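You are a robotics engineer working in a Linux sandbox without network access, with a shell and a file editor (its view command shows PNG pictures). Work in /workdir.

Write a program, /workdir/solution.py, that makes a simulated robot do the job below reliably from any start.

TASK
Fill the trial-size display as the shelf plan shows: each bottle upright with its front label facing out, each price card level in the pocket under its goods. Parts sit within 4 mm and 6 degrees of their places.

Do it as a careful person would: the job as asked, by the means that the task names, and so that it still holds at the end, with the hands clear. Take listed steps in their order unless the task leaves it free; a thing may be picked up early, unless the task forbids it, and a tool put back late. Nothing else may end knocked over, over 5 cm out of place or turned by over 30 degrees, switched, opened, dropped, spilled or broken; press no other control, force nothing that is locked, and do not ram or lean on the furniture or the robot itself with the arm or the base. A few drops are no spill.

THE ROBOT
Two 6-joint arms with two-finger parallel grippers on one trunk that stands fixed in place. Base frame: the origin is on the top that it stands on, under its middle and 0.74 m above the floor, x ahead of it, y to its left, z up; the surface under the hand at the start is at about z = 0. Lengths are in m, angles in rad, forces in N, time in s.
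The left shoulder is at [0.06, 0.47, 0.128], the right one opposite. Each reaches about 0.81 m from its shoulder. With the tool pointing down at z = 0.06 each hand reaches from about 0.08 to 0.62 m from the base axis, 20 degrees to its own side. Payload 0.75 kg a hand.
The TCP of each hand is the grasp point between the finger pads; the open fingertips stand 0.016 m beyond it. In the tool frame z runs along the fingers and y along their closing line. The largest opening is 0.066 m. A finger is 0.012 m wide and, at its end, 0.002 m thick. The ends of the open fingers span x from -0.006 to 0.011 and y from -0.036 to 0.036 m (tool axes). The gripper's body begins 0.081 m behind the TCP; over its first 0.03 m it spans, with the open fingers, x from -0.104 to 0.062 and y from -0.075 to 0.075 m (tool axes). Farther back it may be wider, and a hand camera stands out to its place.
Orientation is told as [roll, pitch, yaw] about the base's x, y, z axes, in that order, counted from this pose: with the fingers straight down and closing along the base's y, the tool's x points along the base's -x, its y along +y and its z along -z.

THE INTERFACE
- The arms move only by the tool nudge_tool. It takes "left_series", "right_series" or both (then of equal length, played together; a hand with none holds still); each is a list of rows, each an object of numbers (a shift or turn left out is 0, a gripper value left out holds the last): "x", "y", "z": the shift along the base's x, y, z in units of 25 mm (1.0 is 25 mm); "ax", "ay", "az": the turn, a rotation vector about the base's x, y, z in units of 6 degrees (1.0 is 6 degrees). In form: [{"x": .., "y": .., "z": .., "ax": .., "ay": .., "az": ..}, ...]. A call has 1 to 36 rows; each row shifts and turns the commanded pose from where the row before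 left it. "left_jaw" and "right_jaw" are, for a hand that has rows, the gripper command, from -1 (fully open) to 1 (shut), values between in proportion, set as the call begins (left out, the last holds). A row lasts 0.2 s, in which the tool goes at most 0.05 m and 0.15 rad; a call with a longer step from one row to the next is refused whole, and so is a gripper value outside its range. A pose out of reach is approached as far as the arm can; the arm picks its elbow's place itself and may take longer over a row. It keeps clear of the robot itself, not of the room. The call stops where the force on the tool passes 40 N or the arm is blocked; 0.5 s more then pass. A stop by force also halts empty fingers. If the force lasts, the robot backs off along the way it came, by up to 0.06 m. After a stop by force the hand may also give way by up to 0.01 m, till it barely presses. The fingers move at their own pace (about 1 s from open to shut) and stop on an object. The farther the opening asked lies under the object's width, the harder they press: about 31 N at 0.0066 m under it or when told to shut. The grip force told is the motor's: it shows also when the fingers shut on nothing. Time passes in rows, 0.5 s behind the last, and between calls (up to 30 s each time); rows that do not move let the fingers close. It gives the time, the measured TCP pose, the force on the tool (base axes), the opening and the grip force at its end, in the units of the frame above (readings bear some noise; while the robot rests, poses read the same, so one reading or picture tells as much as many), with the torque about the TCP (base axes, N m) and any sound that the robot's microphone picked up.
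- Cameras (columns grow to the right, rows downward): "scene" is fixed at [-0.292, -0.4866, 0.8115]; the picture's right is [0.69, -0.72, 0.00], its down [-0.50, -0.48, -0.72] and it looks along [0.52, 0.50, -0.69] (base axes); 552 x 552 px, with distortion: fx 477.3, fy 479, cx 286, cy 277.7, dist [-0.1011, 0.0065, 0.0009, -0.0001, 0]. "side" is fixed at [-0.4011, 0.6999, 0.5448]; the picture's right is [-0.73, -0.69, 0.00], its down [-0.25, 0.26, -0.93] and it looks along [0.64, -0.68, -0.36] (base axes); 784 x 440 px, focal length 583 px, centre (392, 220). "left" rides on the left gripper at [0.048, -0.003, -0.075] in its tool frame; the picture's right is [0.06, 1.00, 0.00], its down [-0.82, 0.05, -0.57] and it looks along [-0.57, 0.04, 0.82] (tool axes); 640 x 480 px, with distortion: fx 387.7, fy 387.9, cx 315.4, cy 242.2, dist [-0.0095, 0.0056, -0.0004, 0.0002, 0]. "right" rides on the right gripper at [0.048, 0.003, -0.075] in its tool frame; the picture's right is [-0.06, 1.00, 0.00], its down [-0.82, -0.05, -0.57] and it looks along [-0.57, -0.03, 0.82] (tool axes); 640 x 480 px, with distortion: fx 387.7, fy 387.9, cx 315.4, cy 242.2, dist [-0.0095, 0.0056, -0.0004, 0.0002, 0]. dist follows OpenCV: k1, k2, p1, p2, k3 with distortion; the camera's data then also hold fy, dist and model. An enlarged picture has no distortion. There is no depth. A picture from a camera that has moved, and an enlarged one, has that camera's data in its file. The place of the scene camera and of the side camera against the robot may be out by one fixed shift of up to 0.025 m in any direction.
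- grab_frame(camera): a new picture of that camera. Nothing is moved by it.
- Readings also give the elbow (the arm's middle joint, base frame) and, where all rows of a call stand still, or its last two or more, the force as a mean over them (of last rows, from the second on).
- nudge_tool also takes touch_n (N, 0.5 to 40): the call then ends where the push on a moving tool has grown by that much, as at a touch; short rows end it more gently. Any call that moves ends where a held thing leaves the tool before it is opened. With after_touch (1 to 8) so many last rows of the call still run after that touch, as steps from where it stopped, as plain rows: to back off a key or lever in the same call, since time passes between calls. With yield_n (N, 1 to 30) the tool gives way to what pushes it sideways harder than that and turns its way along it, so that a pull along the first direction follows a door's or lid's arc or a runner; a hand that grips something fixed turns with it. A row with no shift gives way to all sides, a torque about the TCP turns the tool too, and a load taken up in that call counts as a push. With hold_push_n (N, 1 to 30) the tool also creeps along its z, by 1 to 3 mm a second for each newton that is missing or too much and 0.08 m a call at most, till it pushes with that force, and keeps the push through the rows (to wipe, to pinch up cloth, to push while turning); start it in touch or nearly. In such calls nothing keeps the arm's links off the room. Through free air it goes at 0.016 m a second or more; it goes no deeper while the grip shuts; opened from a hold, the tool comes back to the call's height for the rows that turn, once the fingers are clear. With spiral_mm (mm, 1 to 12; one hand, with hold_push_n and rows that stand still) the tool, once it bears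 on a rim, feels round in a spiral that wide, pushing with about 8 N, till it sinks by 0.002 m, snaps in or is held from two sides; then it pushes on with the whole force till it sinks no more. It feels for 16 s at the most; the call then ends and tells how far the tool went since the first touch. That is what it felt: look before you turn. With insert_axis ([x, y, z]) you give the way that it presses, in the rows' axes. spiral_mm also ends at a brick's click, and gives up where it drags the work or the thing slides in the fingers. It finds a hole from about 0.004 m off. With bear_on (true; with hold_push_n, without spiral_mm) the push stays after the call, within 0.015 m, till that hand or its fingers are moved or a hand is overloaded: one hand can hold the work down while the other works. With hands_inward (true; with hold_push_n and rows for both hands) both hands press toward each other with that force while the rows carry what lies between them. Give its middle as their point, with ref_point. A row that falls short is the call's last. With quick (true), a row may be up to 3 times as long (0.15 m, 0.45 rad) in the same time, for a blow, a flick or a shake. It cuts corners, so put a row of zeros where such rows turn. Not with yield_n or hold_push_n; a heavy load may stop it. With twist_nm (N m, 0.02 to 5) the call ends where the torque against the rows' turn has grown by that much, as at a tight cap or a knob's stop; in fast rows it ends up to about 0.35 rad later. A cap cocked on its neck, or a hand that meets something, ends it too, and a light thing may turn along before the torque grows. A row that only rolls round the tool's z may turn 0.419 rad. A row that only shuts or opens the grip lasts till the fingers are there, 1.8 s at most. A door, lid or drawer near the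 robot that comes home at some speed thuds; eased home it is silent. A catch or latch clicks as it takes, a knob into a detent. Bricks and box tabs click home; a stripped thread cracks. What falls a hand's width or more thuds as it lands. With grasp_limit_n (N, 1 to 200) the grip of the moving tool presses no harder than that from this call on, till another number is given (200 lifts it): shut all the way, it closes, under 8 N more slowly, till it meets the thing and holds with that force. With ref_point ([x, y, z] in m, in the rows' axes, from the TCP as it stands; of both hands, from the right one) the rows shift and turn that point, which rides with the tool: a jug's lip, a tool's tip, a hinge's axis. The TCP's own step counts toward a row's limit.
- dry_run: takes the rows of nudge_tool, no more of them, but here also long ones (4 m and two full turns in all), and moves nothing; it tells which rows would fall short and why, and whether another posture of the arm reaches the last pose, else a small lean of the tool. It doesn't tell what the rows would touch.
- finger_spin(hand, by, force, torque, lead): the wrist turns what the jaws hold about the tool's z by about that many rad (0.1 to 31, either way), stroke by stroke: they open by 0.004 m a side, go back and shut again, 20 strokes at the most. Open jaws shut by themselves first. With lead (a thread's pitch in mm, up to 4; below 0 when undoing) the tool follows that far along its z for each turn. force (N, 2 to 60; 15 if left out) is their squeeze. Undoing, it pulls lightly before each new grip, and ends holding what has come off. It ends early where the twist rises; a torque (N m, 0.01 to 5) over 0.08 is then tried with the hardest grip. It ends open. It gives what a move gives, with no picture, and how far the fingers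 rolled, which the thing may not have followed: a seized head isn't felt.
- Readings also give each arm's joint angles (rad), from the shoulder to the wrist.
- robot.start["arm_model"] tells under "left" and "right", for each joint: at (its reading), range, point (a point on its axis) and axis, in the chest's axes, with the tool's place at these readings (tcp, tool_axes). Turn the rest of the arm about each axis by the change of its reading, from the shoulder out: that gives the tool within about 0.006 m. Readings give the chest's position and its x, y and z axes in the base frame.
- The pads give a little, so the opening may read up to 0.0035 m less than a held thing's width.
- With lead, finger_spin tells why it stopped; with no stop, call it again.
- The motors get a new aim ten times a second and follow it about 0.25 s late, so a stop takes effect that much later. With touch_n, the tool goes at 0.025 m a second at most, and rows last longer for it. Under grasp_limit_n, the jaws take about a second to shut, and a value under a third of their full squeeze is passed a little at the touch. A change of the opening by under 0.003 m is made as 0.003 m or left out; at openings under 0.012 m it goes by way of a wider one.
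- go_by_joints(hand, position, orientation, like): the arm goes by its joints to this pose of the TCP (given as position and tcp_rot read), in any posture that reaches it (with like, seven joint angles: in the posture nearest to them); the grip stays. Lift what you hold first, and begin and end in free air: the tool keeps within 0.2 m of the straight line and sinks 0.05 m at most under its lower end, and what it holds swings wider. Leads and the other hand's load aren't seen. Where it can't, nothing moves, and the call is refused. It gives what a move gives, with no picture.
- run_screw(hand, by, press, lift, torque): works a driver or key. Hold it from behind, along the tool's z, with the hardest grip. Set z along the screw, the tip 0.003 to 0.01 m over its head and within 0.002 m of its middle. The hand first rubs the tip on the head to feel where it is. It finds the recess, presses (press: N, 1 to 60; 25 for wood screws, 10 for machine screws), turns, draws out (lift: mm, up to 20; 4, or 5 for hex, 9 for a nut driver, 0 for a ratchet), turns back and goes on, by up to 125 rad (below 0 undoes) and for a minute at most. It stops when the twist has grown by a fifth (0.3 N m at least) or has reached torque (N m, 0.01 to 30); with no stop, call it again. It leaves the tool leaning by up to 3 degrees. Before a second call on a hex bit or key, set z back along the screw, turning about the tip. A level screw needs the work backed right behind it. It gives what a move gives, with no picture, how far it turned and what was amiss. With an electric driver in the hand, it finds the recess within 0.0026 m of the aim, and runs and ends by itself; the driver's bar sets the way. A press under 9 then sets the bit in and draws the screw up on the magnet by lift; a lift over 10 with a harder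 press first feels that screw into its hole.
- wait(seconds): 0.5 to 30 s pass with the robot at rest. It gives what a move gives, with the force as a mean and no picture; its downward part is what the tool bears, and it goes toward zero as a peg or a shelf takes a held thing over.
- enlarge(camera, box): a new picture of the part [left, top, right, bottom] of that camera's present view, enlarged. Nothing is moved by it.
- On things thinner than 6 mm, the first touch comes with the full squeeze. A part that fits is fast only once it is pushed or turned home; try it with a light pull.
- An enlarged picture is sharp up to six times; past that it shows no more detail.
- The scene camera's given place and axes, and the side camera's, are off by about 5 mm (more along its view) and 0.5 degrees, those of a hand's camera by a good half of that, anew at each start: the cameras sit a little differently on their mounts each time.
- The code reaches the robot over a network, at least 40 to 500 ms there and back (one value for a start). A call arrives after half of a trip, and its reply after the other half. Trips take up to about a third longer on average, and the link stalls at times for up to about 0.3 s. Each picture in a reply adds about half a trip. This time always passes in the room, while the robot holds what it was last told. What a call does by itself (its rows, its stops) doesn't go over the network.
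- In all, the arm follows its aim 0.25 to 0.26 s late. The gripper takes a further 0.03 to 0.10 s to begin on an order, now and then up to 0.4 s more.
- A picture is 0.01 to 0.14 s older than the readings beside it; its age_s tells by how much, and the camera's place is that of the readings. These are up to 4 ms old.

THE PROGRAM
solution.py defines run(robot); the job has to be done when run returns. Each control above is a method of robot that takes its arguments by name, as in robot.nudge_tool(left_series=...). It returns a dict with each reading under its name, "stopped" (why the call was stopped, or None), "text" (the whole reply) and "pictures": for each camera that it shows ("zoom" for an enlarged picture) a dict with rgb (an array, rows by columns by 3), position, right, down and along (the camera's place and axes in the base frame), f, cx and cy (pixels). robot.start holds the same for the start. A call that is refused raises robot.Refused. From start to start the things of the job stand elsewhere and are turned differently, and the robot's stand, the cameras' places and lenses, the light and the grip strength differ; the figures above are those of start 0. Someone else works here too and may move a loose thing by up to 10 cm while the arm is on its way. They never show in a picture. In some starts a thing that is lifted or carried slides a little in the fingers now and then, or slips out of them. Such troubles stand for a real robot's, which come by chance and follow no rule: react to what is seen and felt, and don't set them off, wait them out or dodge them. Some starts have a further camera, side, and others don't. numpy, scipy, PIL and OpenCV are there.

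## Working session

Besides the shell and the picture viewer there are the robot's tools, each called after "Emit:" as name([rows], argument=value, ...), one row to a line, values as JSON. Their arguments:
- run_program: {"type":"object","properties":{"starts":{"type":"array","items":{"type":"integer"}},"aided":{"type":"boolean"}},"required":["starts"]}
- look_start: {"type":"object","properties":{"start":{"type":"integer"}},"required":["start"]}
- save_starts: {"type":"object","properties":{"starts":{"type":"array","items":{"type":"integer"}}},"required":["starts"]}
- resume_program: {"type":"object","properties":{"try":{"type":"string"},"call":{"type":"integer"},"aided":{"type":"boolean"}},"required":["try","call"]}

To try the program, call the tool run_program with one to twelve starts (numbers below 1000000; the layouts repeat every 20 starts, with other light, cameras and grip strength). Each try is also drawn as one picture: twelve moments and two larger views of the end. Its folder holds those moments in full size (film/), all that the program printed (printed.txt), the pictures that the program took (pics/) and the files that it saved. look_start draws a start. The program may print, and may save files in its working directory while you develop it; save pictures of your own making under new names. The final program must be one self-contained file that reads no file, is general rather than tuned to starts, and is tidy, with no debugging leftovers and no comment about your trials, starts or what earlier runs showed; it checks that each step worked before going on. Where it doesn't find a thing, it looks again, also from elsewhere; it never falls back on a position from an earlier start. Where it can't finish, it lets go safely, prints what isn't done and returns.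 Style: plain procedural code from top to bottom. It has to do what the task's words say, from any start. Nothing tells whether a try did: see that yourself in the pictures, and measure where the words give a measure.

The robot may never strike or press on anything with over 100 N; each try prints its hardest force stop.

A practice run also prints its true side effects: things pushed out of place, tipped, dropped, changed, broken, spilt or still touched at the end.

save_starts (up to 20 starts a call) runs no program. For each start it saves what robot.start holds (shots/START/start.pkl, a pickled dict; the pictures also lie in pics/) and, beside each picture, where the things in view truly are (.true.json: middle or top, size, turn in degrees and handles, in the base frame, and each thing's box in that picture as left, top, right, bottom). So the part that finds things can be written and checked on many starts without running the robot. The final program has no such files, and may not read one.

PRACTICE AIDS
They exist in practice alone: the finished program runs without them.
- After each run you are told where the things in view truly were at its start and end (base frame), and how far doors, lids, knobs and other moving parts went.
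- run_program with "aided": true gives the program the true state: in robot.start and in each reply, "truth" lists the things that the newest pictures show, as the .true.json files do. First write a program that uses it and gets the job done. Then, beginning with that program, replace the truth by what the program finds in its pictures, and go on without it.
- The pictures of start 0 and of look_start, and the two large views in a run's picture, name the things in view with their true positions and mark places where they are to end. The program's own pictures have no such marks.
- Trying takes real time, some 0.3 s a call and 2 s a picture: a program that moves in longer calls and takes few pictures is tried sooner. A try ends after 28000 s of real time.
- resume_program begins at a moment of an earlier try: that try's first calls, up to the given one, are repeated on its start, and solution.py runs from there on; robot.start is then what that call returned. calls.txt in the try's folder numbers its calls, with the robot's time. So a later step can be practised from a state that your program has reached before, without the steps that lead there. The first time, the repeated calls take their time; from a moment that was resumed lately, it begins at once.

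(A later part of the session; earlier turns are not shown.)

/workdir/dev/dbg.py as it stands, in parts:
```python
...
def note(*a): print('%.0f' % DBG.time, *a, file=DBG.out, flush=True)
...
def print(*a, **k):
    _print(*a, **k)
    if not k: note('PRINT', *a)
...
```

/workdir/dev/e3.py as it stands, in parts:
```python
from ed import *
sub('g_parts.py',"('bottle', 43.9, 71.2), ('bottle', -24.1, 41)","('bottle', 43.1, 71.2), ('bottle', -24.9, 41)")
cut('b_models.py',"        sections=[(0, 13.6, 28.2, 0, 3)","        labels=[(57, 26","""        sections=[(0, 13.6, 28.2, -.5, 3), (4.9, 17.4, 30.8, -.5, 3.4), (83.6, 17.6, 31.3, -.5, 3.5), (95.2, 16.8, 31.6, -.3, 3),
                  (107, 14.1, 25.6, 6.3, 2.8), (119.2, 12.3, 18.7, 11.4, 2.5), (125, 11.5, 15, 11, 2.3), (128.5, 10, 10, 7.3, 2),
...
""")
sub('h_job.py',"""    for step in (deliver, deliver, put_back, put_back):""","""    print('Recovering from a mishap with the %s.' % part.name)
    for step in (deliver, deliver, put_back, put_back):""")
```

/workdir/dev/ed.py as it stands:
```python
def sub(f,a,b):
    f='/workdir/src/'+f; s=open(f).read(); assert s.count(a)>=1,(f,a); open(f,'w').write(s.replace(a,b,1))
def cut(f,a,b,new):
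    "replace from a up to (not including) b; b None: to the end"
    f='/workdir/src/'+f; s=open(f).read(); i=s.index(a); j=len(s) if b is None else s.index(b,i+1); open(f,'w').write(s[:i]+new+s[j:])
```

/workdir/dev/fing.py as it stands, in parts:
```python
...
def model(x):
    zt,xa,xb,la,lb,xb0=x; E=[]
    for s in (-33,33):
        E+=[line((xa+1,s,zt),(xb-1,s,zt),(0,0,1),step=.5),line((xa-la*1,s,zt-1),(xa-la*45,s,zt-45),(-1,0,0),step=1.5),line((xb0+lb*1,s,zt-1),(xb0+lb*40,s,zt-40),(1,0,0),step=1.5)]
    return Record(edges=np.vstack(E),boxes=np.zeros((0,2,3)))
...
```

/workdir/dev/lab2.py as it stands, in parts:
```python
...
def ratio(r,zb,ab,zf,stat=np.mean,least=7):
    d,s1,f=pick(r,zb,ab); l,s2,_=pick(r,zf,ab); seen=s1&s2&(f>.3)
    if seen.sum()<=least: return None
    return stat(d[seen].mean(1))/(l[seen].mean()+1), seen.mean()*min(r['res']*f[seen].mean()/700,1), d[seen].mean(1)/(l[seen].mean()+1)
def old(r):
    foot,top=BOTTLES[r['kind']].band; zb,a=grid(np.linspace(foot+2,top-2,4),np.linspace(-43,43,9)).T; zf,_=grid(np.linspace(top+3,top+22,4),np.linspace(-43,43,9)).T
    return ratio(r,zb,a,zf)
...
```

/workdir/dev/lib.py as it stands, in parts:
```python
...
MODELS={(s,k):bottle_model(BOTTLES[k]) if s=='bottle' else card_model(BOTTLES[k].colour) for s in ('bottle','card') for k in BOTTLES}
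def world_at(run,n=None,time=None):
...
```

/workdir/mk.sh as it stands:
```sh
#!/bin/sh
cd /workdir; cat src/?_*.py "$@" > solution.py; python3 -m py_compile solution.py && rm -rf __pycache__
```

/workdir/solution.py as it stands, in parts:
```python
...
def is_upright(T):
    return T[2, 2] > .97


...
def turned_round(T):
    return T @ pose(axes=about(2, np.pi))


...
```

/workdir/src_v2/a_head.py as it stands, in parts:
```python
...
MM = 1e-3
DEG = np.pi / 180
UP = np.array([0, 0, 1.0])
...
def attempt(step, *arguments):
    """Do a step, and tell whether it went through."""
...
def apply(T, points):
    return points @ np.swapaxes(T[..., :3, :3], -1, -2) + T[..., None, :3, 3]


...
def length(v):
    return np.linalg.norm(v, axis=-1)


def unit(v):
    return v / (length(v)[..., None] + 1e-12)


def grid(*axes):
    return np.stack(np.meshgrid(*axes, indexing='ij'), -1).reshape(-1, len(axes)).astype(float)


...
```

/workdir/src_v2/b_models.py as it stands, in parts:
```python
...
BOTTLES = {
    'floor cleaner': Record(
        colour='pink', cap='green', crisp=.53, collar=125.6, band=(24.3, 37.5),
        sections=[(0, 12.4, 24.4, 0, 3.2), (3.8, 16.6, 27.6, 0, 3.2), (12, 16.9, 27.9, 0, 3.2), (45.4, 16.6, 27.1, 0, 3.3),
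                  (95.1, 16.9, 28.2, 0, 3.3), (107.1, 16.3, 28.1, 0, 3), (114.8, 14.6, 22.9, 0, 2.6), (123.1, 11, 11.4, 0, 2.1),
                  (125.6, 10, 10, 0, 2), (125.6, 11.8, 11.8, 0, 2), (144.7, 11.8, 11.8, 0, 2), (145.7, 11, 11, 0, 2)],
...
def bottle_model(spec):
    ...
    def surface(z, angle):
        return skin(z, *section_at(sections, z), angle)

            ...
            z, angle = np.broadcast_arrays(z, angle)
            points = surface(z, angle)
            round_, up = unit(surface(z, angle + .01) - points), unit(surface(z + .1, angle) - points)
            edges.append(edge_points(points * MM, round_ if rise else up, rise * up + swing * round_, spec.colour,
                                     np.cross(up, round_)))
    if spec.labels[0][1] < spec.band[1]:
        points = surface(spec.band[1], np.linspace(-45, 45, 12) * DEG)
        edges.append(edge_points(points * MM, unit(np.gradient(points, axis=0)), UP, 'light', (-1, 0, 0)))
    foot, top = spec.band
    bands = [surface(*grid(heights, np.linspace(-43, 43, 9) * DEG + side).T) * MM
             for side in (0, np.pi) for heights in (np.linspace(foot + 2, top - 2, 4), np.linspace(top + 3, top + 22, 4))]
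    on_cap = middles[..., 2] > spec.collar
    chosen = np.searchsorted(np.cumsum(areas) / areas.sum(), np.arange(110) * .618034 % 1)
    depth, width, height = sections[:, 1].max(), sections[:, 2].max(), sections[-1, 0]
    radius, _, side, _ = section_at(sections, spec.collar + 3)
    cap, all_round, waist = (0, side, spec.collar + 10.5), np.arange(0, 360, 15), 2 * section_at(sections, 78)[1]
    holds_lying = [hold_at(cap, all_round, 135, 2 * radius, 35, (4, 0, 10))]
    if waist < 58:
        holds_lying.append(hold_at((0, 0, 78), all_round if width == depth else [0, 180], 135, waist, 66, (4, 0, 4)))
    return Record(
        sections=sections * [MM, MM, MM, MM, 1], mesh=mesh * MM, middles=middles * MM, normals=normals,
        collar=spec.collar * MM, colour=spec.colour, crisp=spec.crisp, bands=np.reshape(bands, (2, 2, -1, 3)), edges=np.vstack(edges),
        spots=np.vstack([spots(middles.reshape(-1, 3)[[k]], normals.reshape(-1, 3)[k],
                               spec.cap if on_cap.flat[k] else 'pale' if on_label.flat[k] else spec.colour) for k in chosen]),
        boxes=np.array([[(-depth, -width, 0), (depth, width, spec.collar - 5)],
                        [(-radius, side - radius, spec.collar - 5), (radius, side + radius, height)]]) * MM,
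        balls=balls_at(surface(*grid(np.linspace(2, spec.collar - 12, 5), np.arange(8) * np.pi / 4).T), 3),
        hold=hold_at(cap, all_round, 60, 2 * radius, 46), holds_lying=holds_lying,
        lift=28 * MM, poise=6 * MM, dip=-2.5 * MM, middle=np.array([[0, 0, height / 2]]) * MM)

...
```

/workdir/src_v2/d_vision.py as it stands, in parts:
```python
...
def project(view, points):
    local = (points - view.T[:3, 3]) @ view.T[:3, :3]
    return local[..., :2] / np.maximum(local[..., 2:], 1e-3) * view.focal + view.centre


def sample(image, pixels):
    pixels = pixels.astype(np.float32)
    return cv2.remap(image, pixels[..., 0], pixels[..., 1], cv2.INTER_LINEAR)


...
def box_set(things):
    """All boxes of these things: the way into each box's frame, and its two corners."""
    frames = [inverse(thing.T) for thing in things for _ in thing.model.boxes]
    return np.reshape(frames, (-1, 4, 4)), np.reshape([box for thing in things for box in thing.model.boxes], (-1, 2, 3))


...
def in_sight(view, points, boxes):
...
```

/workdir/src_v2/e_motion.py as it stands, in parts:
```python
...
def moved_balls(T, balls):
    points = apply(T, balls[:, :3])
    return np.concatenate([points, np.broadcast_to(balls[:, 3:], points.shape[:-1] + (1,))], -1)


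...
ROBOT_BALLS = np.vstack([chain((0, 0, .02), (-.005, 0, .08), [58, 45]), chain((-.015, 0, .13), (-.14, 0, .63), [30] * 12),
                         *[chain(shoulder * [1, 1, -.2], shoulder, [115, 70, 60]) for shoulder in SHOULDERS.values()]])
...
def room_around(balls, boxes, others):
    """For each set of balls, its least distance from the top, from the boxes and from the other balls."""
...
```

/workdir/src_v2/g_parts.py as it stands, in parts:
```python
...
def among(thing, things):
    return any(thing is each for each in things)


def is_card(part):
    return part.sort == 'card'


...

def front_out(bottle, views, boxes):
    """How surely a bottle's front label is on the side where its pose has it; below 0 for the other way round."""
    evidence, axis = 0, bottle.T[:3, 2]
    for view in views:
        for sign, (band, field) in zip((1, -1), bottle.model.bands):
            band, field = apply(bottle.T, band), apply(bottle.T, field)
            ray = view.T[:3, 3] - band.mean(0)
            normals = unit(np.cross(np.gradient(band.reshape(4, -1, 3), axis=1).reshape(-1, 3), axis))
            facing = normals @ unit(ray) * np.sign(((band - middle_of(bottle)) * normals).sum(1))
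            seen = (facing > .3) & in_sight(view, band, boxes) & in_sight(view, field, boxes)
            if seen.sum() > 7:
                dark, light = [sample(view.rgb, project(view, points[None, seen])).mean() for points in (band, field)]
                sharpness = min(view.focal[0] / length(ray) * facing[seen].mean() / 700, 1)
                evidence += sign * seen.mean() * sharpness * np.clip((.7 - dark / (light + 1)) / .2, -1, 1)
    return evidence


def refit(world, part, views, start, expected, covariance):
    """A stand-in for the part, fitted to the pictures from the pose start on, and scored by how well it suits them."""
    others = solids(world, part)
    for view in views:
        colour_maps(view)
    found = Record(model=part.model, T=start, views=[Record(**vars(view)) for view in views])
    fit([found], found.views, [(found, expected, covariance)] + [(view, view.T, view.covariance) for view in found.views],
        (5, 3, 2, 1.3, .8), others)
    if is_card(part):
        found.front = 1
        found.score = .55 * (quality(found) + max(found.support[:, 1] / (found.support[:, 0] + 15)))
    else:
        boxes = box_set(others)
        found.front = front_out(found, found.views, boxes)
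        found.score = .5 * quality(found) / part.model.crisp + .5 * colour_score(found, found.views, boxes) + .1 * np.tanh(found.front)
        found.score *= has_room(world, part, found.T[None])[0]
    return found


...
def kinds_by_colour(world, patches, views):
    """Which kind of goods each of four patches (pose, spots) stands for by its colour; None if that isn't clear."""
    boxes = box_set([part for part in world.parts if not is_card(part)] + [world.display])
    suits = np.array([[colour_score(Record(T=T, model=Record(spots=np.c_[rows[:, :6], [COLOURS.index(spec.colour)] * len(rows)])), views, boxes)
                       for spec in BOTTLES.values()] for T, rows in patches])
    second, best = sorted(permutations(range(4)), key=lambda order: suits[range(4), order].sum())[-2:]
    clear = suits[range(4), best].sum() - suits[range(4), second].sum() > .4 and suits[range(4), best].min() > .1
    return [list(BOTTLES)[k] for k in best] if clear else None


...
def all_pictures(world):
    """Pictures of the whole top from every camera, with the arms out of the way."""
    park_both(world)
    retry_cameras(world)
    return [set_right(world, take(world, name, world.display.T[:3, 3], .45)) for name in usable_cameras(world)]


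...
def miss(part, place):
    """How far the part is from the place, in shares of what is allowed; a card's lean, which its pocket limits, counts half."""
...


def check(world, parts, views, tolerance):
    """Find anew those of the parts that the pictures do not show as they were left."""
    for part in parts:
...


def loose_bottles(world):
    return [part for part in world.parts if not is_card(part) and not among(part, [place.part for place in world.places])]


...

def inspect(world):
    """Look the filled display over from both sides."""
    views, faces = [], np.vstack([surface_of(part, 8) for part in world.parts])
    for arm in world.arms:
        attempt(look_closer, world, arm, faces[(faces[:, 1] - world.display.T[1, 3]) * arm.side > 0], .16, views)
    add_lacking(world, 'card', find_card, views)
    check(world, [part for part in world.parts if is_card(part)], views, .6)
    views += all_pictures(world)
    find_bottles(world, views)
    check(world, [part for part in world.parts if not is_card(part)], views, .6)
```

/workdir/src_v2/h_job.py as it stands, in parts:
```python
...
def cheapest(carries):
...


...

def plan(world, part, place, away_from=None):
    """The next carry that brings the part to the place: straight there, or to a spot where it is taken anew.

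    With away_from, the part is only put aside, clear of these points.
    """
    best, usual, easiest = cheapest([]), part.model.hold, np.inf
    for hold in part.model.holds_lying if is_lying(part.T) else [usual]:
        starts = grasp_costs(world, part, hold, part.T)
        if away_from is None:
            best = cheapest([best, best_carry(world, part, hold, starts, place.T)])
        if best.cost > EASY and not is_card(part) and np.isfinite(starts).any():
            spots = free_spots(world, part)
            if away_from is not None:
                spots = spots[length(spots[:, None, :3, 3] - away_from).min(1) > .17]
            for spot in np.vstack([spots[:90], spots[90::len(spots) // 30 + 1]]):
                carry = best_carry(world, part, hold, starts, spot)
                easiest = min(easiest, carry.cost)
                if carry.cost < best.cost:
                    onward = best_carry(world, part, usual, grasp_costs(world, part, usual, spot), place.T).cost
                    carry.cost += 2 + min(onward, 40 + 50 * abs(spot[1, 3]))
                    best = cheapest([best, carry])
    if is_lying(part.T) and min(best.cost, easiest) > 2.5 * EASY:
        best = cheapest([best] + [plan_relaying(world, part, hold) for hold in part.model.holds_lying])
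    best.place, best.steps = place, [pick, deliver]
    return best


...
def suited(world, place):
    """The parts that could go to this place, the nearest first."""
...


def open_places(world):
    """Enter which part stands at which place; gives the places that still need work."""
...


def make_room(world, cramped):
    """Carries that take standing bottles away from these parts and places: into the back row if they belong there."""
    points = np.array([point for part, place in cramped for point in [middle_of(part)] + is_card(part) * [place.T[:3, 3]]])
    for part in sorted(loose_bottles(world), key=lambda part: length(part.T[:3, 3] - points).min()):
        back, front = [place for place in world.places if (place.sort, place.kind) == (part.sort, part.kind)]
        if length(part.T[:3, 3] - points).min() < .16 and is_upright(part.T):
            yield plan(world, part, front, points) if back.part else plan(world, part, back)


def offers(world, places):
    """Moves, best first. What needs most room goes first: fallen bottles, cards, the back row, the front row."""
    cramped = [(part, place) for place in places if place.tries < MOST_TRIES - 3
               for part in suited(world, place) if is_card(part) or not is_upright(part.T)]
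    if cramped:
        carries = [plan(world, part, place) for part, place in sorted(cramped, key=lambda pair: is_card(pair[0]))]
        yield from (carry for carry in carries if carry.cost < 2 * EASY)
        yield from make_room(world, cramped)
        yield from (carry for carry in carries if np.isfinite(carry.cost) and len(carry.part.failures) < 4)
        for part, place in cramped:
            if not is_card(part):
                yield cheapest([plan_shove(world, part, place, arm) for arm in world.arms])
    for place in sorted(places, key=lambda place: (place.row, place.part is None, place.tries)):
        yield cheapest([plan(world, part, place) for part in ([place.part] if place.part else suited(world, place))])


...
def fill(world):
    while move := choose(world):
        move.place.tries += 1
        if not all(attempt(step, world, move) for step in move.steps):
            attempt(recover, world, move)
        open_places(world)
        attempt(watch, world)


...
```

View /workdir/v/a.png

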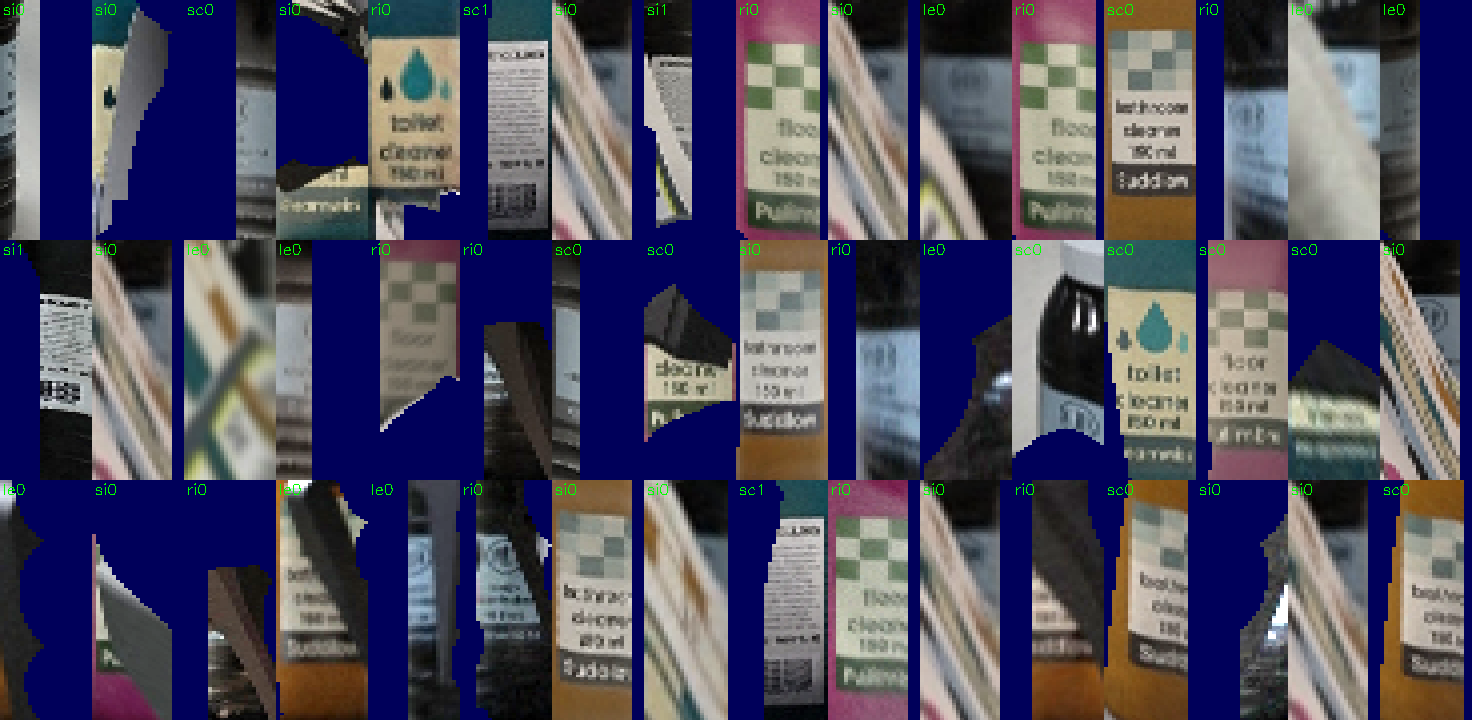

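```bash
cd /workdir/dev && python3 - <<'E'
from ed import *
cut('b_models.py','''    foot, top = spec.band
    bands = [''','''    on_cap =''','''    foot, top = spec.band
    bands = []
    for middle in (0, np.pi):
        z, angle = grid(np.linspace(foot + 2, top - 2, 5), middle + np.array([-42, -37, 37, 42]) * DEG).T
        field = surface(np.interp(z, (foot + 2, top - 2), (top + 3, top + 22)), angle)
        bands.append((surface(z, angle) * MM, field * MM, unit(np.cross(UP, surface(z, angle + .01) - surface(z, angle)))))
''')
sub('b_models.py','bands=np.reshape(bands, (2, 2, -1, 3))','bands=bands')
cut('g_parts.py','def front_out','def refit(','''def front_out(bottle, views, boxes):
    """How surely a bottle's front label is on the side where its pose has it; below 0 for the other way round.

    The ends of the front label's band are darker than the field above them; the back label is white there.
    """
    evidence = 0
    for view in views:
        for sign, (band, field, normals) in zip((1, -1), bottle.model.bands):
            band, field = apply(bottle.T, band), apply(bottle.T, field)
            ray = view.T[:3, 3] - band.mean(0)
            facing = normals @ bottle.T[:3, :3].T @ unit(ray)
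            seen = (facing > .3) & in_sight(view, band, boxes) & in_sight(view, field, boxes)
            if seen.sum() > 3:
                dark, light = [sample(view.rgb, project(view, points[None, seen])).mean() for points in (band, field)]
                sharpness = min(view.focal[0] / length(ray) * facing[seen].mean() / 700, 1)
                evidence += sign * seen.mean() * sharpness * np.clip((.73 - dark / (light + 1)) / .2, -1, 1)
    return evidence


''')
sub('h_job.py','''def plan(world, part, place, away_from=None):''','''def is_free(world, part, place):
    """Whether no other part is in the way of this one at the place."""
    others = box_set([other for other in world.parts if other is not part])
    return room_around(moved_balls(place.T, part.model.balls), others, ROBOT_BALLS) > 0


def plan(world, part, place, away_from=None):''')
sub('h_job.py','''        if away_from is None:
            best''','''        if away_from is None and is_free(world, part, place):
            best''')
sub('h_job.py','''            yield plan(world, part, front, points) if back.part else plan(world, part, back)''','''            yield plan(world, part, back) if is_free(world, part, back) else plan(world, part, front, points)''')
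sub('h_job.py','''        yield cheapest([plan(world, part, place) for part in ([place.part] if place.part else suited(world, place))])''','''        parts = [place.part] if place.part else suited(world, place)
        yield cheapest([plan(world, part, place) for part in parts if is_free(world, part, place)])''')
sub('h_job.py','''        if not all(attempt(step, world, move) for step in move.steps):
            attempt(recover, world, move)
        open_places(world)
        attempt(watch, world)
''','''        went_well = all(attempt(step, world, move) for step in move.steps)
        if not went_well:
            attempt(recover, world, move)
        open_places(world)
        attempt(watch, world, loose_bottles(world) if went_well else all_bottles(world))
''')
cut('g_parts.py','def loose_bottles','def inspect','''def all_bottles(world):
    return [part for part in world.parts if not is_card(part)]


def loose_bottles(world):
    return [part for part in all_bottles(world) if not among(part, [place.part for place in world.places])]


def watch(world, bottles):
    """See that these bottles still stand where they stood."""
    check(world, bottles, all_pictures(world), 3)


''')
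sub('g_parts.py','check(world, [part for part in world.parts if not is_card(part)], views, .6)','check(world, all_bottles(world), views, .6)')
sub('g_parts.py','box_set([part for part in world.parts if not is_card(part)] + [world.display])','box_set(all_bottles(world) + [world.display])')
E
python3 - <<'E'
from lib import *
m=MODELS['bottle','toilet cleaner']
for b,f,n in m.bands: print(b[:4]*1e3,f[[0,-1]]*1e3,n[:4])
w=world_at('028_start185',time=1750)
open_places(w)
for pl in w.places: print(pl.kind,pl.row,[(round(miss(p,pl),1),bool(is_free(w,p,pl))) for p in w.parts if (p.kind,p.sort)==(pl.kind,pl.sort)])
E
```

```text
[[-16.94 -15.75  13.  ]
 [-17.15 -13.43  13.  ]
 [-17.15  12.43  13.  ]
 [-16.94  14.75  13.  ]] [[-16.99 -15.8   29.  ]
 [-17.05  14.85  48.  ]] [[-0.99 -0.11  0.  ]
 [-1.   -0.07  0.  ]
 [-1.    0.07  0.  ]
 [-0.99  0.11  0.  ]]
[[ 16.94  14.75  13.  ]
 [ 17.15  12.43  13.  ]
 [ 17.15 -13.43  13.  ]
 [ 16.94 -15.75  13.  ]] [[ 16.99  14.8   29.  ]
 [ 17.05 -15.85  48.  ]] [[ 0.99  0.11 -0.  ]
 [ 1.    0.07 -0.  ]
 [ 1.   -0.07  0.  ]
 [ 0.99 -0.11  0.  ]]
floor cleaner 0 [(np.float64(0.2), True)]
floor cleaner 1 [(np.float64(99.4), False), (np.float64(0.4), True)]
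floor cleaner 2 [(np.float64(88.3), True), (np.float64(18.9), True)]
disinfectant 0 [(np.float64(0.4), True)]
disinfectant 1 [(np.float64(94.8), False), (np.float64(0.3), True)]
disinfectant 2 [(np.float64(99.0), True), (np.float64(18.7), True)]
toilet cleaner 0 [(np.float64(0.4), True)]
toilet cleaner 1 [(np.float64(0.3), True), (np.float64(47.5), False)]
toilet cleaner 2 [(np.float64(18.9), True), (np.float64(47.8), True)]
bathroom cleaner 0 [(np.float64(0.2), True)]
bathroom cleaner 1 [(np.float64(36.8), False), (np.float64(0.4), True)]
bathroom cleaner 2 [(np.float64(28.3), True), (np.float64(18.4), True)]
```

```bash
cd /workdir/dev && cat > lab4.py <<'E'
from lab2 import *
def f(r,ins):
    spec=BOTTLES[r['kind']]; foot,top=spec.band; h=spec.labels[1][0]; an=np.array([-(h-ins[0]),-(h-ins[1]),h-ins[1],h-ins[0]]) if ins else np.array([-42,-37,37,42])
    zb,a=grid(np.linspace(foot+2,top-2,5),an).T; return ratio(r,zb,a,np.interp(zb,(foot+2,top-2),(top+3,top+22)),least=3)
for ins in (None,(6,11),(8,13),(4,9)):
    out=[]
    for k in BOTTLES:
        v=np.array([(e[0],e[1],r['side']) for r in R if r['kind']==k for e in [f(r,ins)] if e]); ev=v[:,1]*np.clip((.73-v[:,0])/.2,-1,1)*(1-2*v[:,2])
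        out.append('%s F %.2f/%.1f%% B %.2f/%.1f%%'%(k[:2],ev[v[:,2]==0].mean(),100*(ev[v[:,2]==0]<-.2).mean(),ev[v[:,2]==1].mean(),100*(ev[v[:,2]==1]<-.2).mean()))
    print(ins,' | '.join(out))
out=[]
for k in BOTTLES:
    v=np.array([(e[0],e[1],r['side']) for r in R if r['kind']==k for e in [old(r)] if e]); ev=v[:,1]*np.clip((.7-v[:,0])/.2,-1,1)*(1-2*v[:,2])
    out.append('%s F %.2f/%.1f%% B %.2f/%.1f%%'%(k[:2],ev[v[:,2]==0].mean(),100*(ev[v[:,2]==0]<-.2).mean(),ev[v[:,2]==1].mean(),100*(ev[v[:,2]==1]<-.2).mean()))
print('old',' | '.join(out))
E
python3 lab4.py
```

```text
None fl F 0.41/0.8% B 0.43/0.3% | to F 0.42/0.5% B 0.30/6.8% | ba F 0.39/0.6% B 0.33/1.4% | di F 0.33/3.9% B 0.34/0.8%
(6, 11) fl F 0.40/0.5% B 0.38/0.3% | to F 0.40/0.4% B 0.32/3.0% | ba F 0.39/0.6% B 0.33/1.4% | di F 0.34/3.9% B 0.30/0.6%
(8, 13) fl F 0.41/0.8% B 0.43/0.3% | to F 0.40/0.4% B 0.32/3.0% | ba F 0.39/0.6% B 0.33/1.4% | di F 0.33/3.9% B 0.34/0.8%
(4, 9) fl F 0.40/0.5% B 0.38/0.3% | to F 0.41/0.4% B 0.29/6.0% | ba F 0.42/0.6% B 0.28/2.2% | di F 0.34/3.9% B 0.30/0.6%
old fl F 0.34/2.1% B 0.36/2.0% | to F 0.39/1.4% B 0.25/9.0% | ba F 0.39/1.1% B 0.28/4.8% | di F 0.33/3.5% B 0.30/0.0%
```

```bash
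cd /workdir/dev && python3 - <<'E'
from ed import *
sub('b_models.py','''    bands = []
    for middle in (0, np.pi):
        z, angle = grid(np.linspace(foot + 2, top - 2, 5), middle + np.array([-42, -37, 37, 42]) * DEG).T
''','''    bands, ends = [], np.outer([-1, 1], spec.labels[1][0] - np.array([8, 13])).ravel() * DEG
    for middle in (0, np.pi):
        z, angle = grid(np.linspace(foot + 2, top - 2, 5), middle + ends).T
''')
E
cat > flip.py <<'E'


# ======== fault injection: believe some bottles the wrong way round until they are let go
FR = np.random.default_rng(int(time.time() * 1e3) % 100000 + __import__('os').getpid())
FLIP = Record(todo=list(FR.permutation(8)[:2]), count=0, blind=None)
_front_out = front_out
def front_out(bottle, views, boxes):
    return 0.5 if FLIP.blind is not None and bottle.model is FLIP.blind.model else _front_out(bottle, views, boxes)
_choose2 = choose
def choose(world):
    c = _choose2(world)
    if c and not is_card(c.part) and hasattr(c, 'target') and c.target[2, 3] > .02 and is_upright(c.part.T) and c.part.T[2, 3] < .02:
        FLIP.count += 1
        if FLIP.count - 1 in FLIP.todo and c.part.kind != 'toilet cleaner':
            c.part.T = turned_round(c.part.T); note('FAULT flip', c.part.name)
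            c2 = plan(world, c.part, c.place)
            if np.isfinite(c2.cost): FLIP.blind = c.part; return c2
            c.part.T = turned_round(c.part.T)
    return c
_let_go = let_go
def let_go(world, arm):
    _let_go(world, arm); FLIP.blind = None
E
cd /workdir && ./mk.sh dev/dbg.py dev/flip.py && tail -25 dev/dbg.py | head -5 && grep -n "^def run\|^_run" solution.py
```

```text
    except Exception as e:
        print('%s: %s' % (step.__name__, str(e)[:110]))
        if not isinstance(e, Trouble): traceback.print_exc(file=sys.stdout)
        return False
    return True
1921:def run(robot):
2057:_run = run
2058:def run(robot):
```

```bash
cd /workdir && sed -n '118,140p' dev/dbg.py
```

```text
    try: _find_again(world, part, views)
    finally: DBG.all = a
_run = run
def run(robot):
    try: _run(Spy(robot))
    except Exception: traceback.print_exc(file=sys.stdout)
    try: final(DBG.world)
    except Exception: traceback.print_exc(file=sys.stdout)
    flush(0); pickle.dump(LOG, open('log.pkl', 'wb')); print('mem', __import__('resource').getrusage(0).ru_maxrss // 1024, 'cpu %.0f' % (time.process_time() - DBG.t0), 'pics', DBG.n, 'calls', DBG.calls, 'time', DBG.time)
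```

Emit:
run_program(starts=[225,143,148,150,152,157], aided=true)

```text
start 225: the program ran to its end; ended at 2697 s after 1561 calls; force stops 0; side effects: none; picture: runs/034_start225/film.png
truly, at the start (base frame, m): trial floor cleaner bottle middle [0.266, -0.212, 0.073], turned -68.0 degrees; trial floor cleaner bottle middle [0.382, 0.424, 0.073], turned -113.0 degrees; trial floor cleaner price card middle [0.202, 0.084, 0.031], turned -90.0 degrees; trial disinfectant bottle middle [0.224, 0.352, 0.023], turned 18.0 degrees; trial disinfectant bottle middle [0.481, -0.186, 0.066], turned 179.0 degrees; trial disinfectant price card middle [0.202, 0.268, 0.031], turned -90.0 degrees; trial toilet cleaner bottle middle [0.391, -0.091, 0.075], turned -109.0 degrees; trial toilet cleaner bottle middle [0.285, 0.387, 0.075], turned -91.0 degrees; trial toilet cleaner price card middle [0.202, -0.008, 0.031], turned -90.0 degrees; trial bathroom cleaner bottle middle [0.322, -0.11, 0.073], turned -6.0 degrees; trial bathroom cleaner bottle middle [0.471, 0.42, 0.073], turned -14.0 degrees; trial bathroom cleaner price card middle [0.202, 0.176, 0.031], turned -90.0 degrees; lavender tester bottle middle [0.3, -0.305, 0.046], turned -78.0 degrees; lime tester bottle middle [0.38, -0.305, 0.046], turned -110.0 degrees; sandal tester bottle middle [0.22, -0.305, 0.046], turned -82.0 degrees; purple spray cap middle [0.355, -0.38, 0.013], turned -90.0 degrees
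truly, at the end (base frame, m): trial floor cleaner bottle middle [0.33, 0.264, 0.115], turned -90.0 degrees; trial floor cleaner bottle middle [0.398, 0.265, 0.145], turned -90.0 degrees; trial floor cleaner price card middle [0.28, 0.266, 0.038], turned -90.0 degrees; trial disinfectant bottle middle [0.397, 0.175, 0.138], turned -91.0 degrees; trial disinfectant bottle middle [0.329, 0.174, 0.108], turned -92.0 degrees; trial disinfectant price card middle [0.281, 0.174, 0.038], turned -90.0 degrees; trial toilet cleaner bottle middle [0.33, 0.085, 0.117], turned -90.0 degrees; trial toilet cleaner bottle middle [0.398, 0.084, 0.147], turned -90.0 degrees; trial toilet cleaner price card middle [0.281, 0.084, 0.038], turned -90.0 degrees; trial bathroom cleaner bottle middle [0.322, -0.11, 0.073], turned -6.0 degrees; trial bathroom cleaner bottle middle [0.399, -0.005, 0.145], turned -90.0 degrees; trial bathroom cleaner price card middle [0.281, -0.006, 0.038], turned -90.0 degrees; tester card middle [0.201, -0.56, 0.033], turned -90.0 degrees; green spray cap middle [0.235, -0.38, 0.013], turned -90.0 degrees; sandal tester bottle middle [0.22, -0.305, 0.046], turned -82.0 degrees; orange spray cap middle [0.295, -0.38, 0.013], turned -90.0 degrees
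pick: the bathroom cleaner bottle is not where it was
Recovering from a mishap with the bathroom cleaner bottle.
deliver: the bathroom cleaner bottle is not to be seen in the fingers
Recovering from a mishap with the bathroom cleaner bottle.
pick: the bathroom cleaner bottle is not where it was
Recovering from a mishap with the bathroom cleaner bottle.
pick: the bathroom cleaner bottle is not where it was
Recovering from a mishap with the bathroom cleaner bottle.
pick: the bathroom cleaner bottle is not where it was
Recovering from a mishap with the bathroom cleaner bottle.
pick: the bathroom cleaner bottle is not where it was
Recovering from a mishap with the bathroom cleaner bottle.
pick: the bathroom cleaner bottle is not where it was
Recovering from a mishap with the bathroom cleaner bottle.
pick: the bathroom cleaner bottle is not where it was
Recovering from a mishap with the bathroom cleaner bottle.
pick: the bathroom cleaner bottle is not where it was
Recovering from a mishap with the bathroom cleaner bottle.
pick: the bathroom cleaner bottle is not where it was
Recovering from a mishap with the bathroom cleaner bottle.
pick: the bathroom cleaner bottle is not where it was
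Recovering from a mishap with the bathroom cleaner bottle.
pick: the bathroom cleaner bottle is not where it was
Recovering from a mishap with the bathroom cleaner bottle.
pick: the bathroom cleaner bottle is not where it was
Recovering from a mishap with the bathroom cleaner bottle.
pick: the bathroom cleaner bottle is not where it was
Recovering from a mishap with the bathroom cleaner bottle.
Not done: the bathroom cleaner bottle in the front row.
mem 388 cpu 241 pics 603 calls 1561 time 2697.0

start 143: the program ran to its end; ended at 2696 s after 1422 calls; force stops 0; side effects: none; picture: runs/034_start143/film.png
truly, at the start (base frame, m): trial floor cleaner bottle middle [0.21, -0.209, 0.073], turned -57.0 degrees; trial floor cleaner bottle middle [0.386, 0.382, 0.073], turned 141.0 degrees; trial floor cleaner price card middle [0.202, 0.034, 0.031], turned -90.0 degrees; trial disinfectant bottle middle [0.078, 0.223, 0.066], turned 68.0 degrees; trial disinfectant bottle middle [0.498, -0.204, 0.066], turned 174.0 degrees; trial disinfectant price card middle [0.202, 0.218, 0.031], turned -90.0 degrees; trial toilet cleaner bottle middle [0.368, -0.222, 0.075], turned -134.0 degrees; trial toilet cleaner bottle middle [0.283, 0.34, 0.075], turned -95.0 degrees; trial toilet cleaner price card middle [0.202, -0.058, 0.031], turned -90.0 degrees; trial bathroom cleaner bottle middle [0.246, -0.114, 0.073], turned 74.0 degrees; trial bathroom cleaner bottle middle [0.471, 0.371, 0.073], turned -157.0 degrees; trial bathroom cleaner price card middle [0.202, 0.126, 0.031], turned -90.0 degrees; lavender tester bottle middle [0.3, -0.355, 0.046], turned -78.0 degrees; lime tester bottle middle [0.38, -0.355, 0.046], turned -110.0 degrees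; sandal tester bottle middle [0.22, -0.355, 0.046], turned -82.0 degrees; shelf plan middle [0.569, 0.087, 0.133], turned -90.0 degrees
truly, at the end (base frame, m): trial floor cleaner bottle middle [0.329, 0.214, 0.115], turned -90.0 degrees; trial floor cleaner bottle middle [0.398, 0.215, 0.145], turned -90.0 degrees; trial floor cleaner price card middle [0.281, 0.214, 0.038], turned -90.0 degrees; trial disinfectant bottle middle [0.397, 0.124, 0.138], turned -90.0 degrees; trial disinfectant bottle middle [0.328, 0.126, 0.108], turned -91.0 degrees; trial disinfectant price card middle [0.28, 0.125, 0.038], turned -90.0 degrees; trial toilet cleaner bottle middle [0.329, 0.036, 0.117], turned -90.0 degrees; trial toilet cleaner bottle middle [0.398, 0.035, 0.147], turned -91.0 degrees; trial toilet cleaner price card middle [0.28, 0.035, 0.038], turned -90.0 degrees; trial bathroom cleaner bottle middle [0.398, -0.055, 0.145], turned -90.0 degrees; trial bathroom cleaner bottle middle [0.33, -0.055, 0.115], turned -90.0 degrees; trial bathroom cleaner price card middle [0.28, -0.055, 0.038], turned -90.0 degrees; tester card middle [0.201, -0.61, 0.033], turned -90.0 degrees; sandal tester bottle middle [0.22, -0.355, 0.046], turned -82.0 degrees; green spray cap middle [0.235, -0.43, 0.013], turned -90.0 degrees; orange spray cap middle [0.295, -0.43, 0.013], turned -90.0 degrees
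pick: the left arm stopped: stopped in row 6 (left hand): the held thing left the tool; the commanded pose is now th
Recovering from a mishap with the toilet cleaner bottle.
mem 384 cpu 173 pics 519 calls 1422 time 2694.6

start 148: the program ran to its end; ended at 2221 s after 1262 calls; force stops 0; side effects: none; picture: runs/034_start148/film.png
truly, at the start (base frame, m): trial floor cleaner bottle middle [0.195, -0.219, 0.073], turned -56.0 degrees; trial floor cleaner bottle middle [0.385, 0.378, 0.073], turned 62.0 degrees; trial floor cleaner price card middle [0.202, 0.034, 0.031], turned -90.0 degrees; trial disinfectant bottle middle [0.235, 0.371, 0.066], turned 23.0 degrees; trial disinfectant bottle middle [0.515, -0.199, 0.066], turned -128.0 degrees; trial disinfectant price card middle [0.202, 0.218, 0.031], turned -90.0 degrees; trial toilet cleaner bottle middle [0.365, -0.191, 0.075], turned -109.0 degrees; trial toilet cleaner bottle middle [0.309, 0.336, 0.075], turned -70.0 degrees; trial toilet cleaner price card middle [0.202, -0.058, 0.031], turned -90.0 degrees; trial bathroom cleaner bottle middle [0.276, -0.232, 0.073], turned 95.0 degrees; trial bathroom cleaner bottle middle [0.569, 0.343, 0.073], turned -123.0 degrees; trial bathroom cleaner price card middle [0.202, 0.126, 0.031], turned -90.0 degrees; lavender tester bottle middle [0.3, -0.355, 0.046], turned -78.0 degrees; sandal tester bottle middle [0.22, -0.355, 0.046], turned -82.0 degrees; lime tester bottle middle [0.38, -0.355, 0.046], turned -110.0 degrees; orange spray cap middle [0.295, -0.43, 0.013], turned -90.0 degrees
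truly, at the end (base frame, m): trial floor cleaner bottle middle [0.33, 0.215, 0.115], turned -90.0 degrees; trial floor cleaner bottle middle [0.397, 0.215, 0.145], turned -91.0 degrees; trial floor cleaner price card middle [0.281, 0.214, 0.038], turned -90.0 degrees; trial disinfectant bottle middle [0.399, 0.125, 0.138], turned -90.0 degrees; trial disinfectant bottle middle [0.329, 0.127, 0.108], turned -90.0 degrees; trial disinfectant price card middle [0.28, 0.124, 0.038], turned -90.0 degrees; trial toilet cleaner bottle middle [0.33, 0.035, 0.117], turned -89.0 degrees; trial toilet cleaner bottle middle [0.397, 0.035, 0.147], turned -90.0 degrees; trial toilet cleaner price card middle [0.281, 0.035, 0.038], turned -90.0 degrees; trial bathroom cleaner bottle middle [0.398, -0.055, 0.145], turned -91.0 degrees; trial bathroom cleaner bottle middle [0.329, -0.056, 0.115], turned -90.0 degrees; trial bathroom cleaner price card middle [0.281, -0.055, 0.038], turned -90.0 degrees; tester card middle [0.201, -0.61, 0.033], turned -90.0 degrees; green spray cap middle [0.235, -0.43, 0.013], turned -90.0 degrees; sandal tester bottle middle [0.22, -0.355, 0.046], turned -82.0 degrees; orange spray cap middle [0.295, -0.43, 0.013], turned -90.0 degrees
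pick: the bathroom cleaner bottle is not where it was
Recovering from a mishap with the bathroom cleaner bottle.
mem 383 cpu 128 pics 425 calls 1262 time 2220.3

start 150: the program ran to its end; ended at 2125 s after 1296 calls; force stops 0; side effects: none; picture: runs/034_start150/film.png
truly, at the start (base frame, m): trial floor cleaner bottle middle [0.19, -0.169, 0.073], turned 58.0 degrees; trial floor cleaner bottle middle [0.402, 0.398, 0.073], turned 93.0 degrees; trial floor cleaner price card middle [0.202, 0.034, 0.031], turned -90.0 degrees; trial disinfectant bottle middle [0.159, 0.329, 0.066], turned 59.0 degrees; trial disinfectant bottle middle [0.457, -0.25, 0.066], turned 61.0 degrees; trial disinfectant price card middle [0.202, 0.218, 0.031], turned -90.0 degrees; trial toilet cleaner bottle middle [0.363, -0.159, 0.075], turned 84.0 degrees; trial toilet cleaner bottle middle [0.294, 0.376, 0.075], turned -120.0 degrees; trial toilet cleaner price card middle [0.202, -0.058, 0.031], turned -90.0 degrees; trial bathroom cleaner bottle middle [0.285, -0.192, 0.073], turned 98.0 degrees; trial bathroom cleaner bottle middle [0.475, 0.348, 0.073], turned -153.0 degrees; trial bathroom cleaner price card middle [0.202, 0.126, 0.031], turned -90.0 degrees; shelf plan middle [0.552, 0.07, 0.133], turned -91.0 degrees; lavender tester bottle middle [0.3, -0.355, 0.046], turned -78.0 degrees; lime tester bottle middle [0.38, -0.355, 0.046], turned -110.0 degrees; sandal tester bottle middle [0.22, -0.355, 0.046], turned -82.0 degrees
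truly, at the end (base frame, m): trial floor cleaner bottle middle [0.33, 0.214, 0.115], turned -91.0 degrees; trial floor cleaner bottle middle [0.398, 0.216, 0.145], turned -91.0 degrees; trial floor cleaner price card middle [0.281, 0.214, 0.038], turned -90.0 degrees; trial disinfectant bottle middle [0.398, 0.125, 0.138], turned -90.0 degrees; trial disinfectant bottle middle [0.329, 0.125, 0.108], turned -91.0 degrees; trial disinfectant price card middle [0.281, 0.124, 0.038], turned -90.0 degrees; trial toilet cleaner bottle middle [0.33, 0.035, 0.117], turned -90.0 degrees; trial toilet cleaner bottle middle [0.398, 0.034, 0.147], turned -90.0 degrees; trial toilet cleaner price card middle [0.281, 0.035, 0.038], turned -90.0 degrees; trial bathroom cleaner bottle middle [0.398, -0.054, 0.145], turned -91.0 degrees; trial bathroom cleaner bottle middle [0.328, -0.056, 0.115], turned -90.0 degrees; trial bathroom cleaner price card middle [0.28, -0.055, 0.038], turned -90.0 degrees; tester card middle [0.201, -0.61, 0.033], turned -90.0 degrees; sandal tester bottle middle [0.22, -0.355, 0.046], turned -82.0 degrees; green spray cap middle [0.235, -0.43, 0.013], turned -90.0 degrees; orange spray cap middle [0.295, -0.43, 0.013], turned -90.0 degrees
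mem 361 cpu 132 pics 457 calls 1296 time 2124.7

start 152: the program ran to its end; ended at 2055 s after 1210 calls; force stops 0; side effects: none; picture: runs/034_start152/film.png
truly, at the start (base frame, m): trial floor cleaner bottle middle [0.094, -0.131, 0.073], turned -29.0 degrees; trial floor cleaner bottle middle [0.368, 0.311, 0.073], turned 59.0 degrees; trial floor cleaner price card middle [0.202, 0.034, 0.031], turned -90.0 degrees; trial disinfectant bottle middle [0.128, 0.221, 0.066], turned -127.0 degrees; trial disinfectant bottle middle [0.529, -0.19, 0.066], turned -158.0 degrees; trial disinfectant price card middle [0.202, 0.218, 0.031], turned -90.0 degrees; trial toilet cleaner bottle middle [0.357, -0.236, 0.075], turned -100.0 degrees; trial toilet cleaner bottle middle [0.296, 0.336, 0.075], turned -95.0 degrees; trial toilet cleaner price card middle [0.202, -0.058, 0.031], turned -90.0 degrees; trial bathroom cleaner bottle middle [0.248, -0.087, 0.073], turned 104.0 degrees; trial bathroom cleaner bottle middle [0.448, 0.381, 0.073], turned -139.0 degrees; trial bathroom cleaner price card middle [0.202, 0.126, 0.031], turned -90.0 degrees; lavender tester bottle middle [0.3, -0.355, 0.046], turned -78.0 degrees; sandal tester bottle middle [0.22, -0.355, 0.046], turned -82.0 degrees; lime tester bottle middle [0.38, -0.355, 0.046], turned -110.0 degrees; shelf plan middle [0.596, 0.088, 0.133], turned -94.0 degrees
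truly, at the end (base frame, m): trial floor cleaner bottle middle [0.328, 0.214, 0.115], turned -90.0 degrees; trial floor cleaner bottle middle [0.397, 0.214, 0.145], turned -91.0 degrees; trial floor cleaner price card middle [0.281, 0.216, 0.038], turned -90.0 degrees; trial disinfectant bottle middle [0.396, 0.124, 0.138], turned -91.0 degrees; trial disinfectant bottle middle [0.33, 0.126, 0.108], turned -89.0 degrees; trial disinfectant price card middle [0.28, 0.125, 0.038], turned -90.0 degrees; trial toilet cleaner bottle middle [0.33, 0.035, 0.117], turned -90.0 degrees; trial toilet cleaner bottle middle [0.398, 0.034, 0.147], turned -89.0 degrees; trial toilet cleaner price card middle [0.281, 0.035, 0.038], turned -90.0 degrees; trial bathroom cleaner bottle middle [0.398, -0.056, 0.145], turned -91.0 degrees; trial bathroom cleaner bottle middle [0.33, -0.056, 0.115], turned -90.0 degrees; trial bathroom cleaner price card middle [0.281, -0.056, 0.038], turned -90.0 degrees; tester card middle [0.201, -0.61, 0.033], turned -90.0 degrees; sandal tester bottle middle [0.22, -0.355, 0.046], turned -82.0 degrees; green spray cap middle [0.235, -0.43, 0.013], turned -90.0 degrees; orange spray cap middle [0.295, -0.43, 0.013], turned -90.0 degrees
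mem 354 cpu 128 pics 401 calls 1210 time 2054.7

start 157: the program ran to its end; ended at 1496 s after 848 calls; force stops 0; side effects: none; picture: runs/034_start157/film.png
truly, at the start (base frame, m): trial floor cleaner bottle middle [0.145, -0.008, 0.073], turned -59.0 degrees; trial floor cleaner bottle middle [0.389, 0.417, 0.073], turned -126.0 degrees; trial floor cleaner price card middle [0.202, 0.134, 0.031], turned -90.0 degrees; trial disinfectant bottle middle [0.23, 0.439, 0.023], turned 151.0 degrees; trial disinfectant bottle middle [0.541, -0.087, 0.066], turned 97.0 degrees; trial disinfectant price card middle [0.202, 0.318, 0.031], turned -90.0 degrees; trial toilet cleaner bottle middle [0.37, -0.131, 0.075], turned -106.0 degrees; trial toilet cleaner bottle middle [0.307, 0.452, 0.075], turned 100.0 degrees; trial toilet cleaner price card middle [0.202, 0.042, 0.031], turned -90.0 degrees; trial bathroom cleaner bottle middle [0.278, -0.041, 0.073], turned 103.0 degrees; trial bathroom cleaner bottle middle [0.499, 0.476, 0.073], turned -136.0 degrees; trial bathroom cleaner price card middle [0.202, 0.226, 0.031], turned -90.0 degrees; lime tester bottle middle [0.38, -0.255, 0.046], turned -110.0 degrees; lavender tester bottle middle [0.3, -0.255, 0.046], turned -78.0 degrees; sandal tester bottle middle [0.22, -0.255, 0.046], turned -82.0 degrees; shelf plan middle [0.56, 0.184, 0.133], turned -95.0 degrees
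truly, at the end (base frame, m): trial floor cleaner bottle middle [0.397, 0.315, 0.145], turned -90.0 degrees; trial floor cleaner bottle middle [0.33, 0.315, 0.115], turned -90.0 degrees; trial floor cleaner price card middle [0.281, 0.315, 0.038], turned -90.0 degrees; trial disinfectant bottle middle [0.397, 0.224, 0.138], turned -90.0 degrees; trial disinfectant bottle middle [0.329, 0.225, 0.108], turned -90.0 degrees; trial disinfectant price card middle [0.28, 0.224, 0.038], turned -90.0 degrees; trial toilet cleaner bottle middle [0.33, 0.134, 0.117], turned -90.0 degrees; trial toilet cleaner bottle middle [0.396, 0.134, 0.147], turned -91.0 degrees; trial toilet cleaner price card middle [0.28, 0.134, 0.038], turned -90.0 degrees; trial bathroom cleaner bottle middle [0.33, 0.045, 0.115], turned -91.0 degrees; trial bathroom cleaner bottle middle [0.397, 0.045, 0.145], turned -90.0 degrees; trial bathroom cleaner price card middle [0.28, 0.045, 0.038], turned -90.0 degrees; tester card middle [0.201, -0.51, 0.033], turned -90.0 degrees; green spray cap middle [0.235, -0.33, 0.013], turned -90.0 degrees; green scent cartridge middle [0.24, -0.7, 0.026], turned -90.0 degrees; sandal tester bottle middle [0.22, -0.255, 0.046], turned -82.0 degrees
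mem 344 cpu 136 pics 296 calls 848 time 1496.1
```

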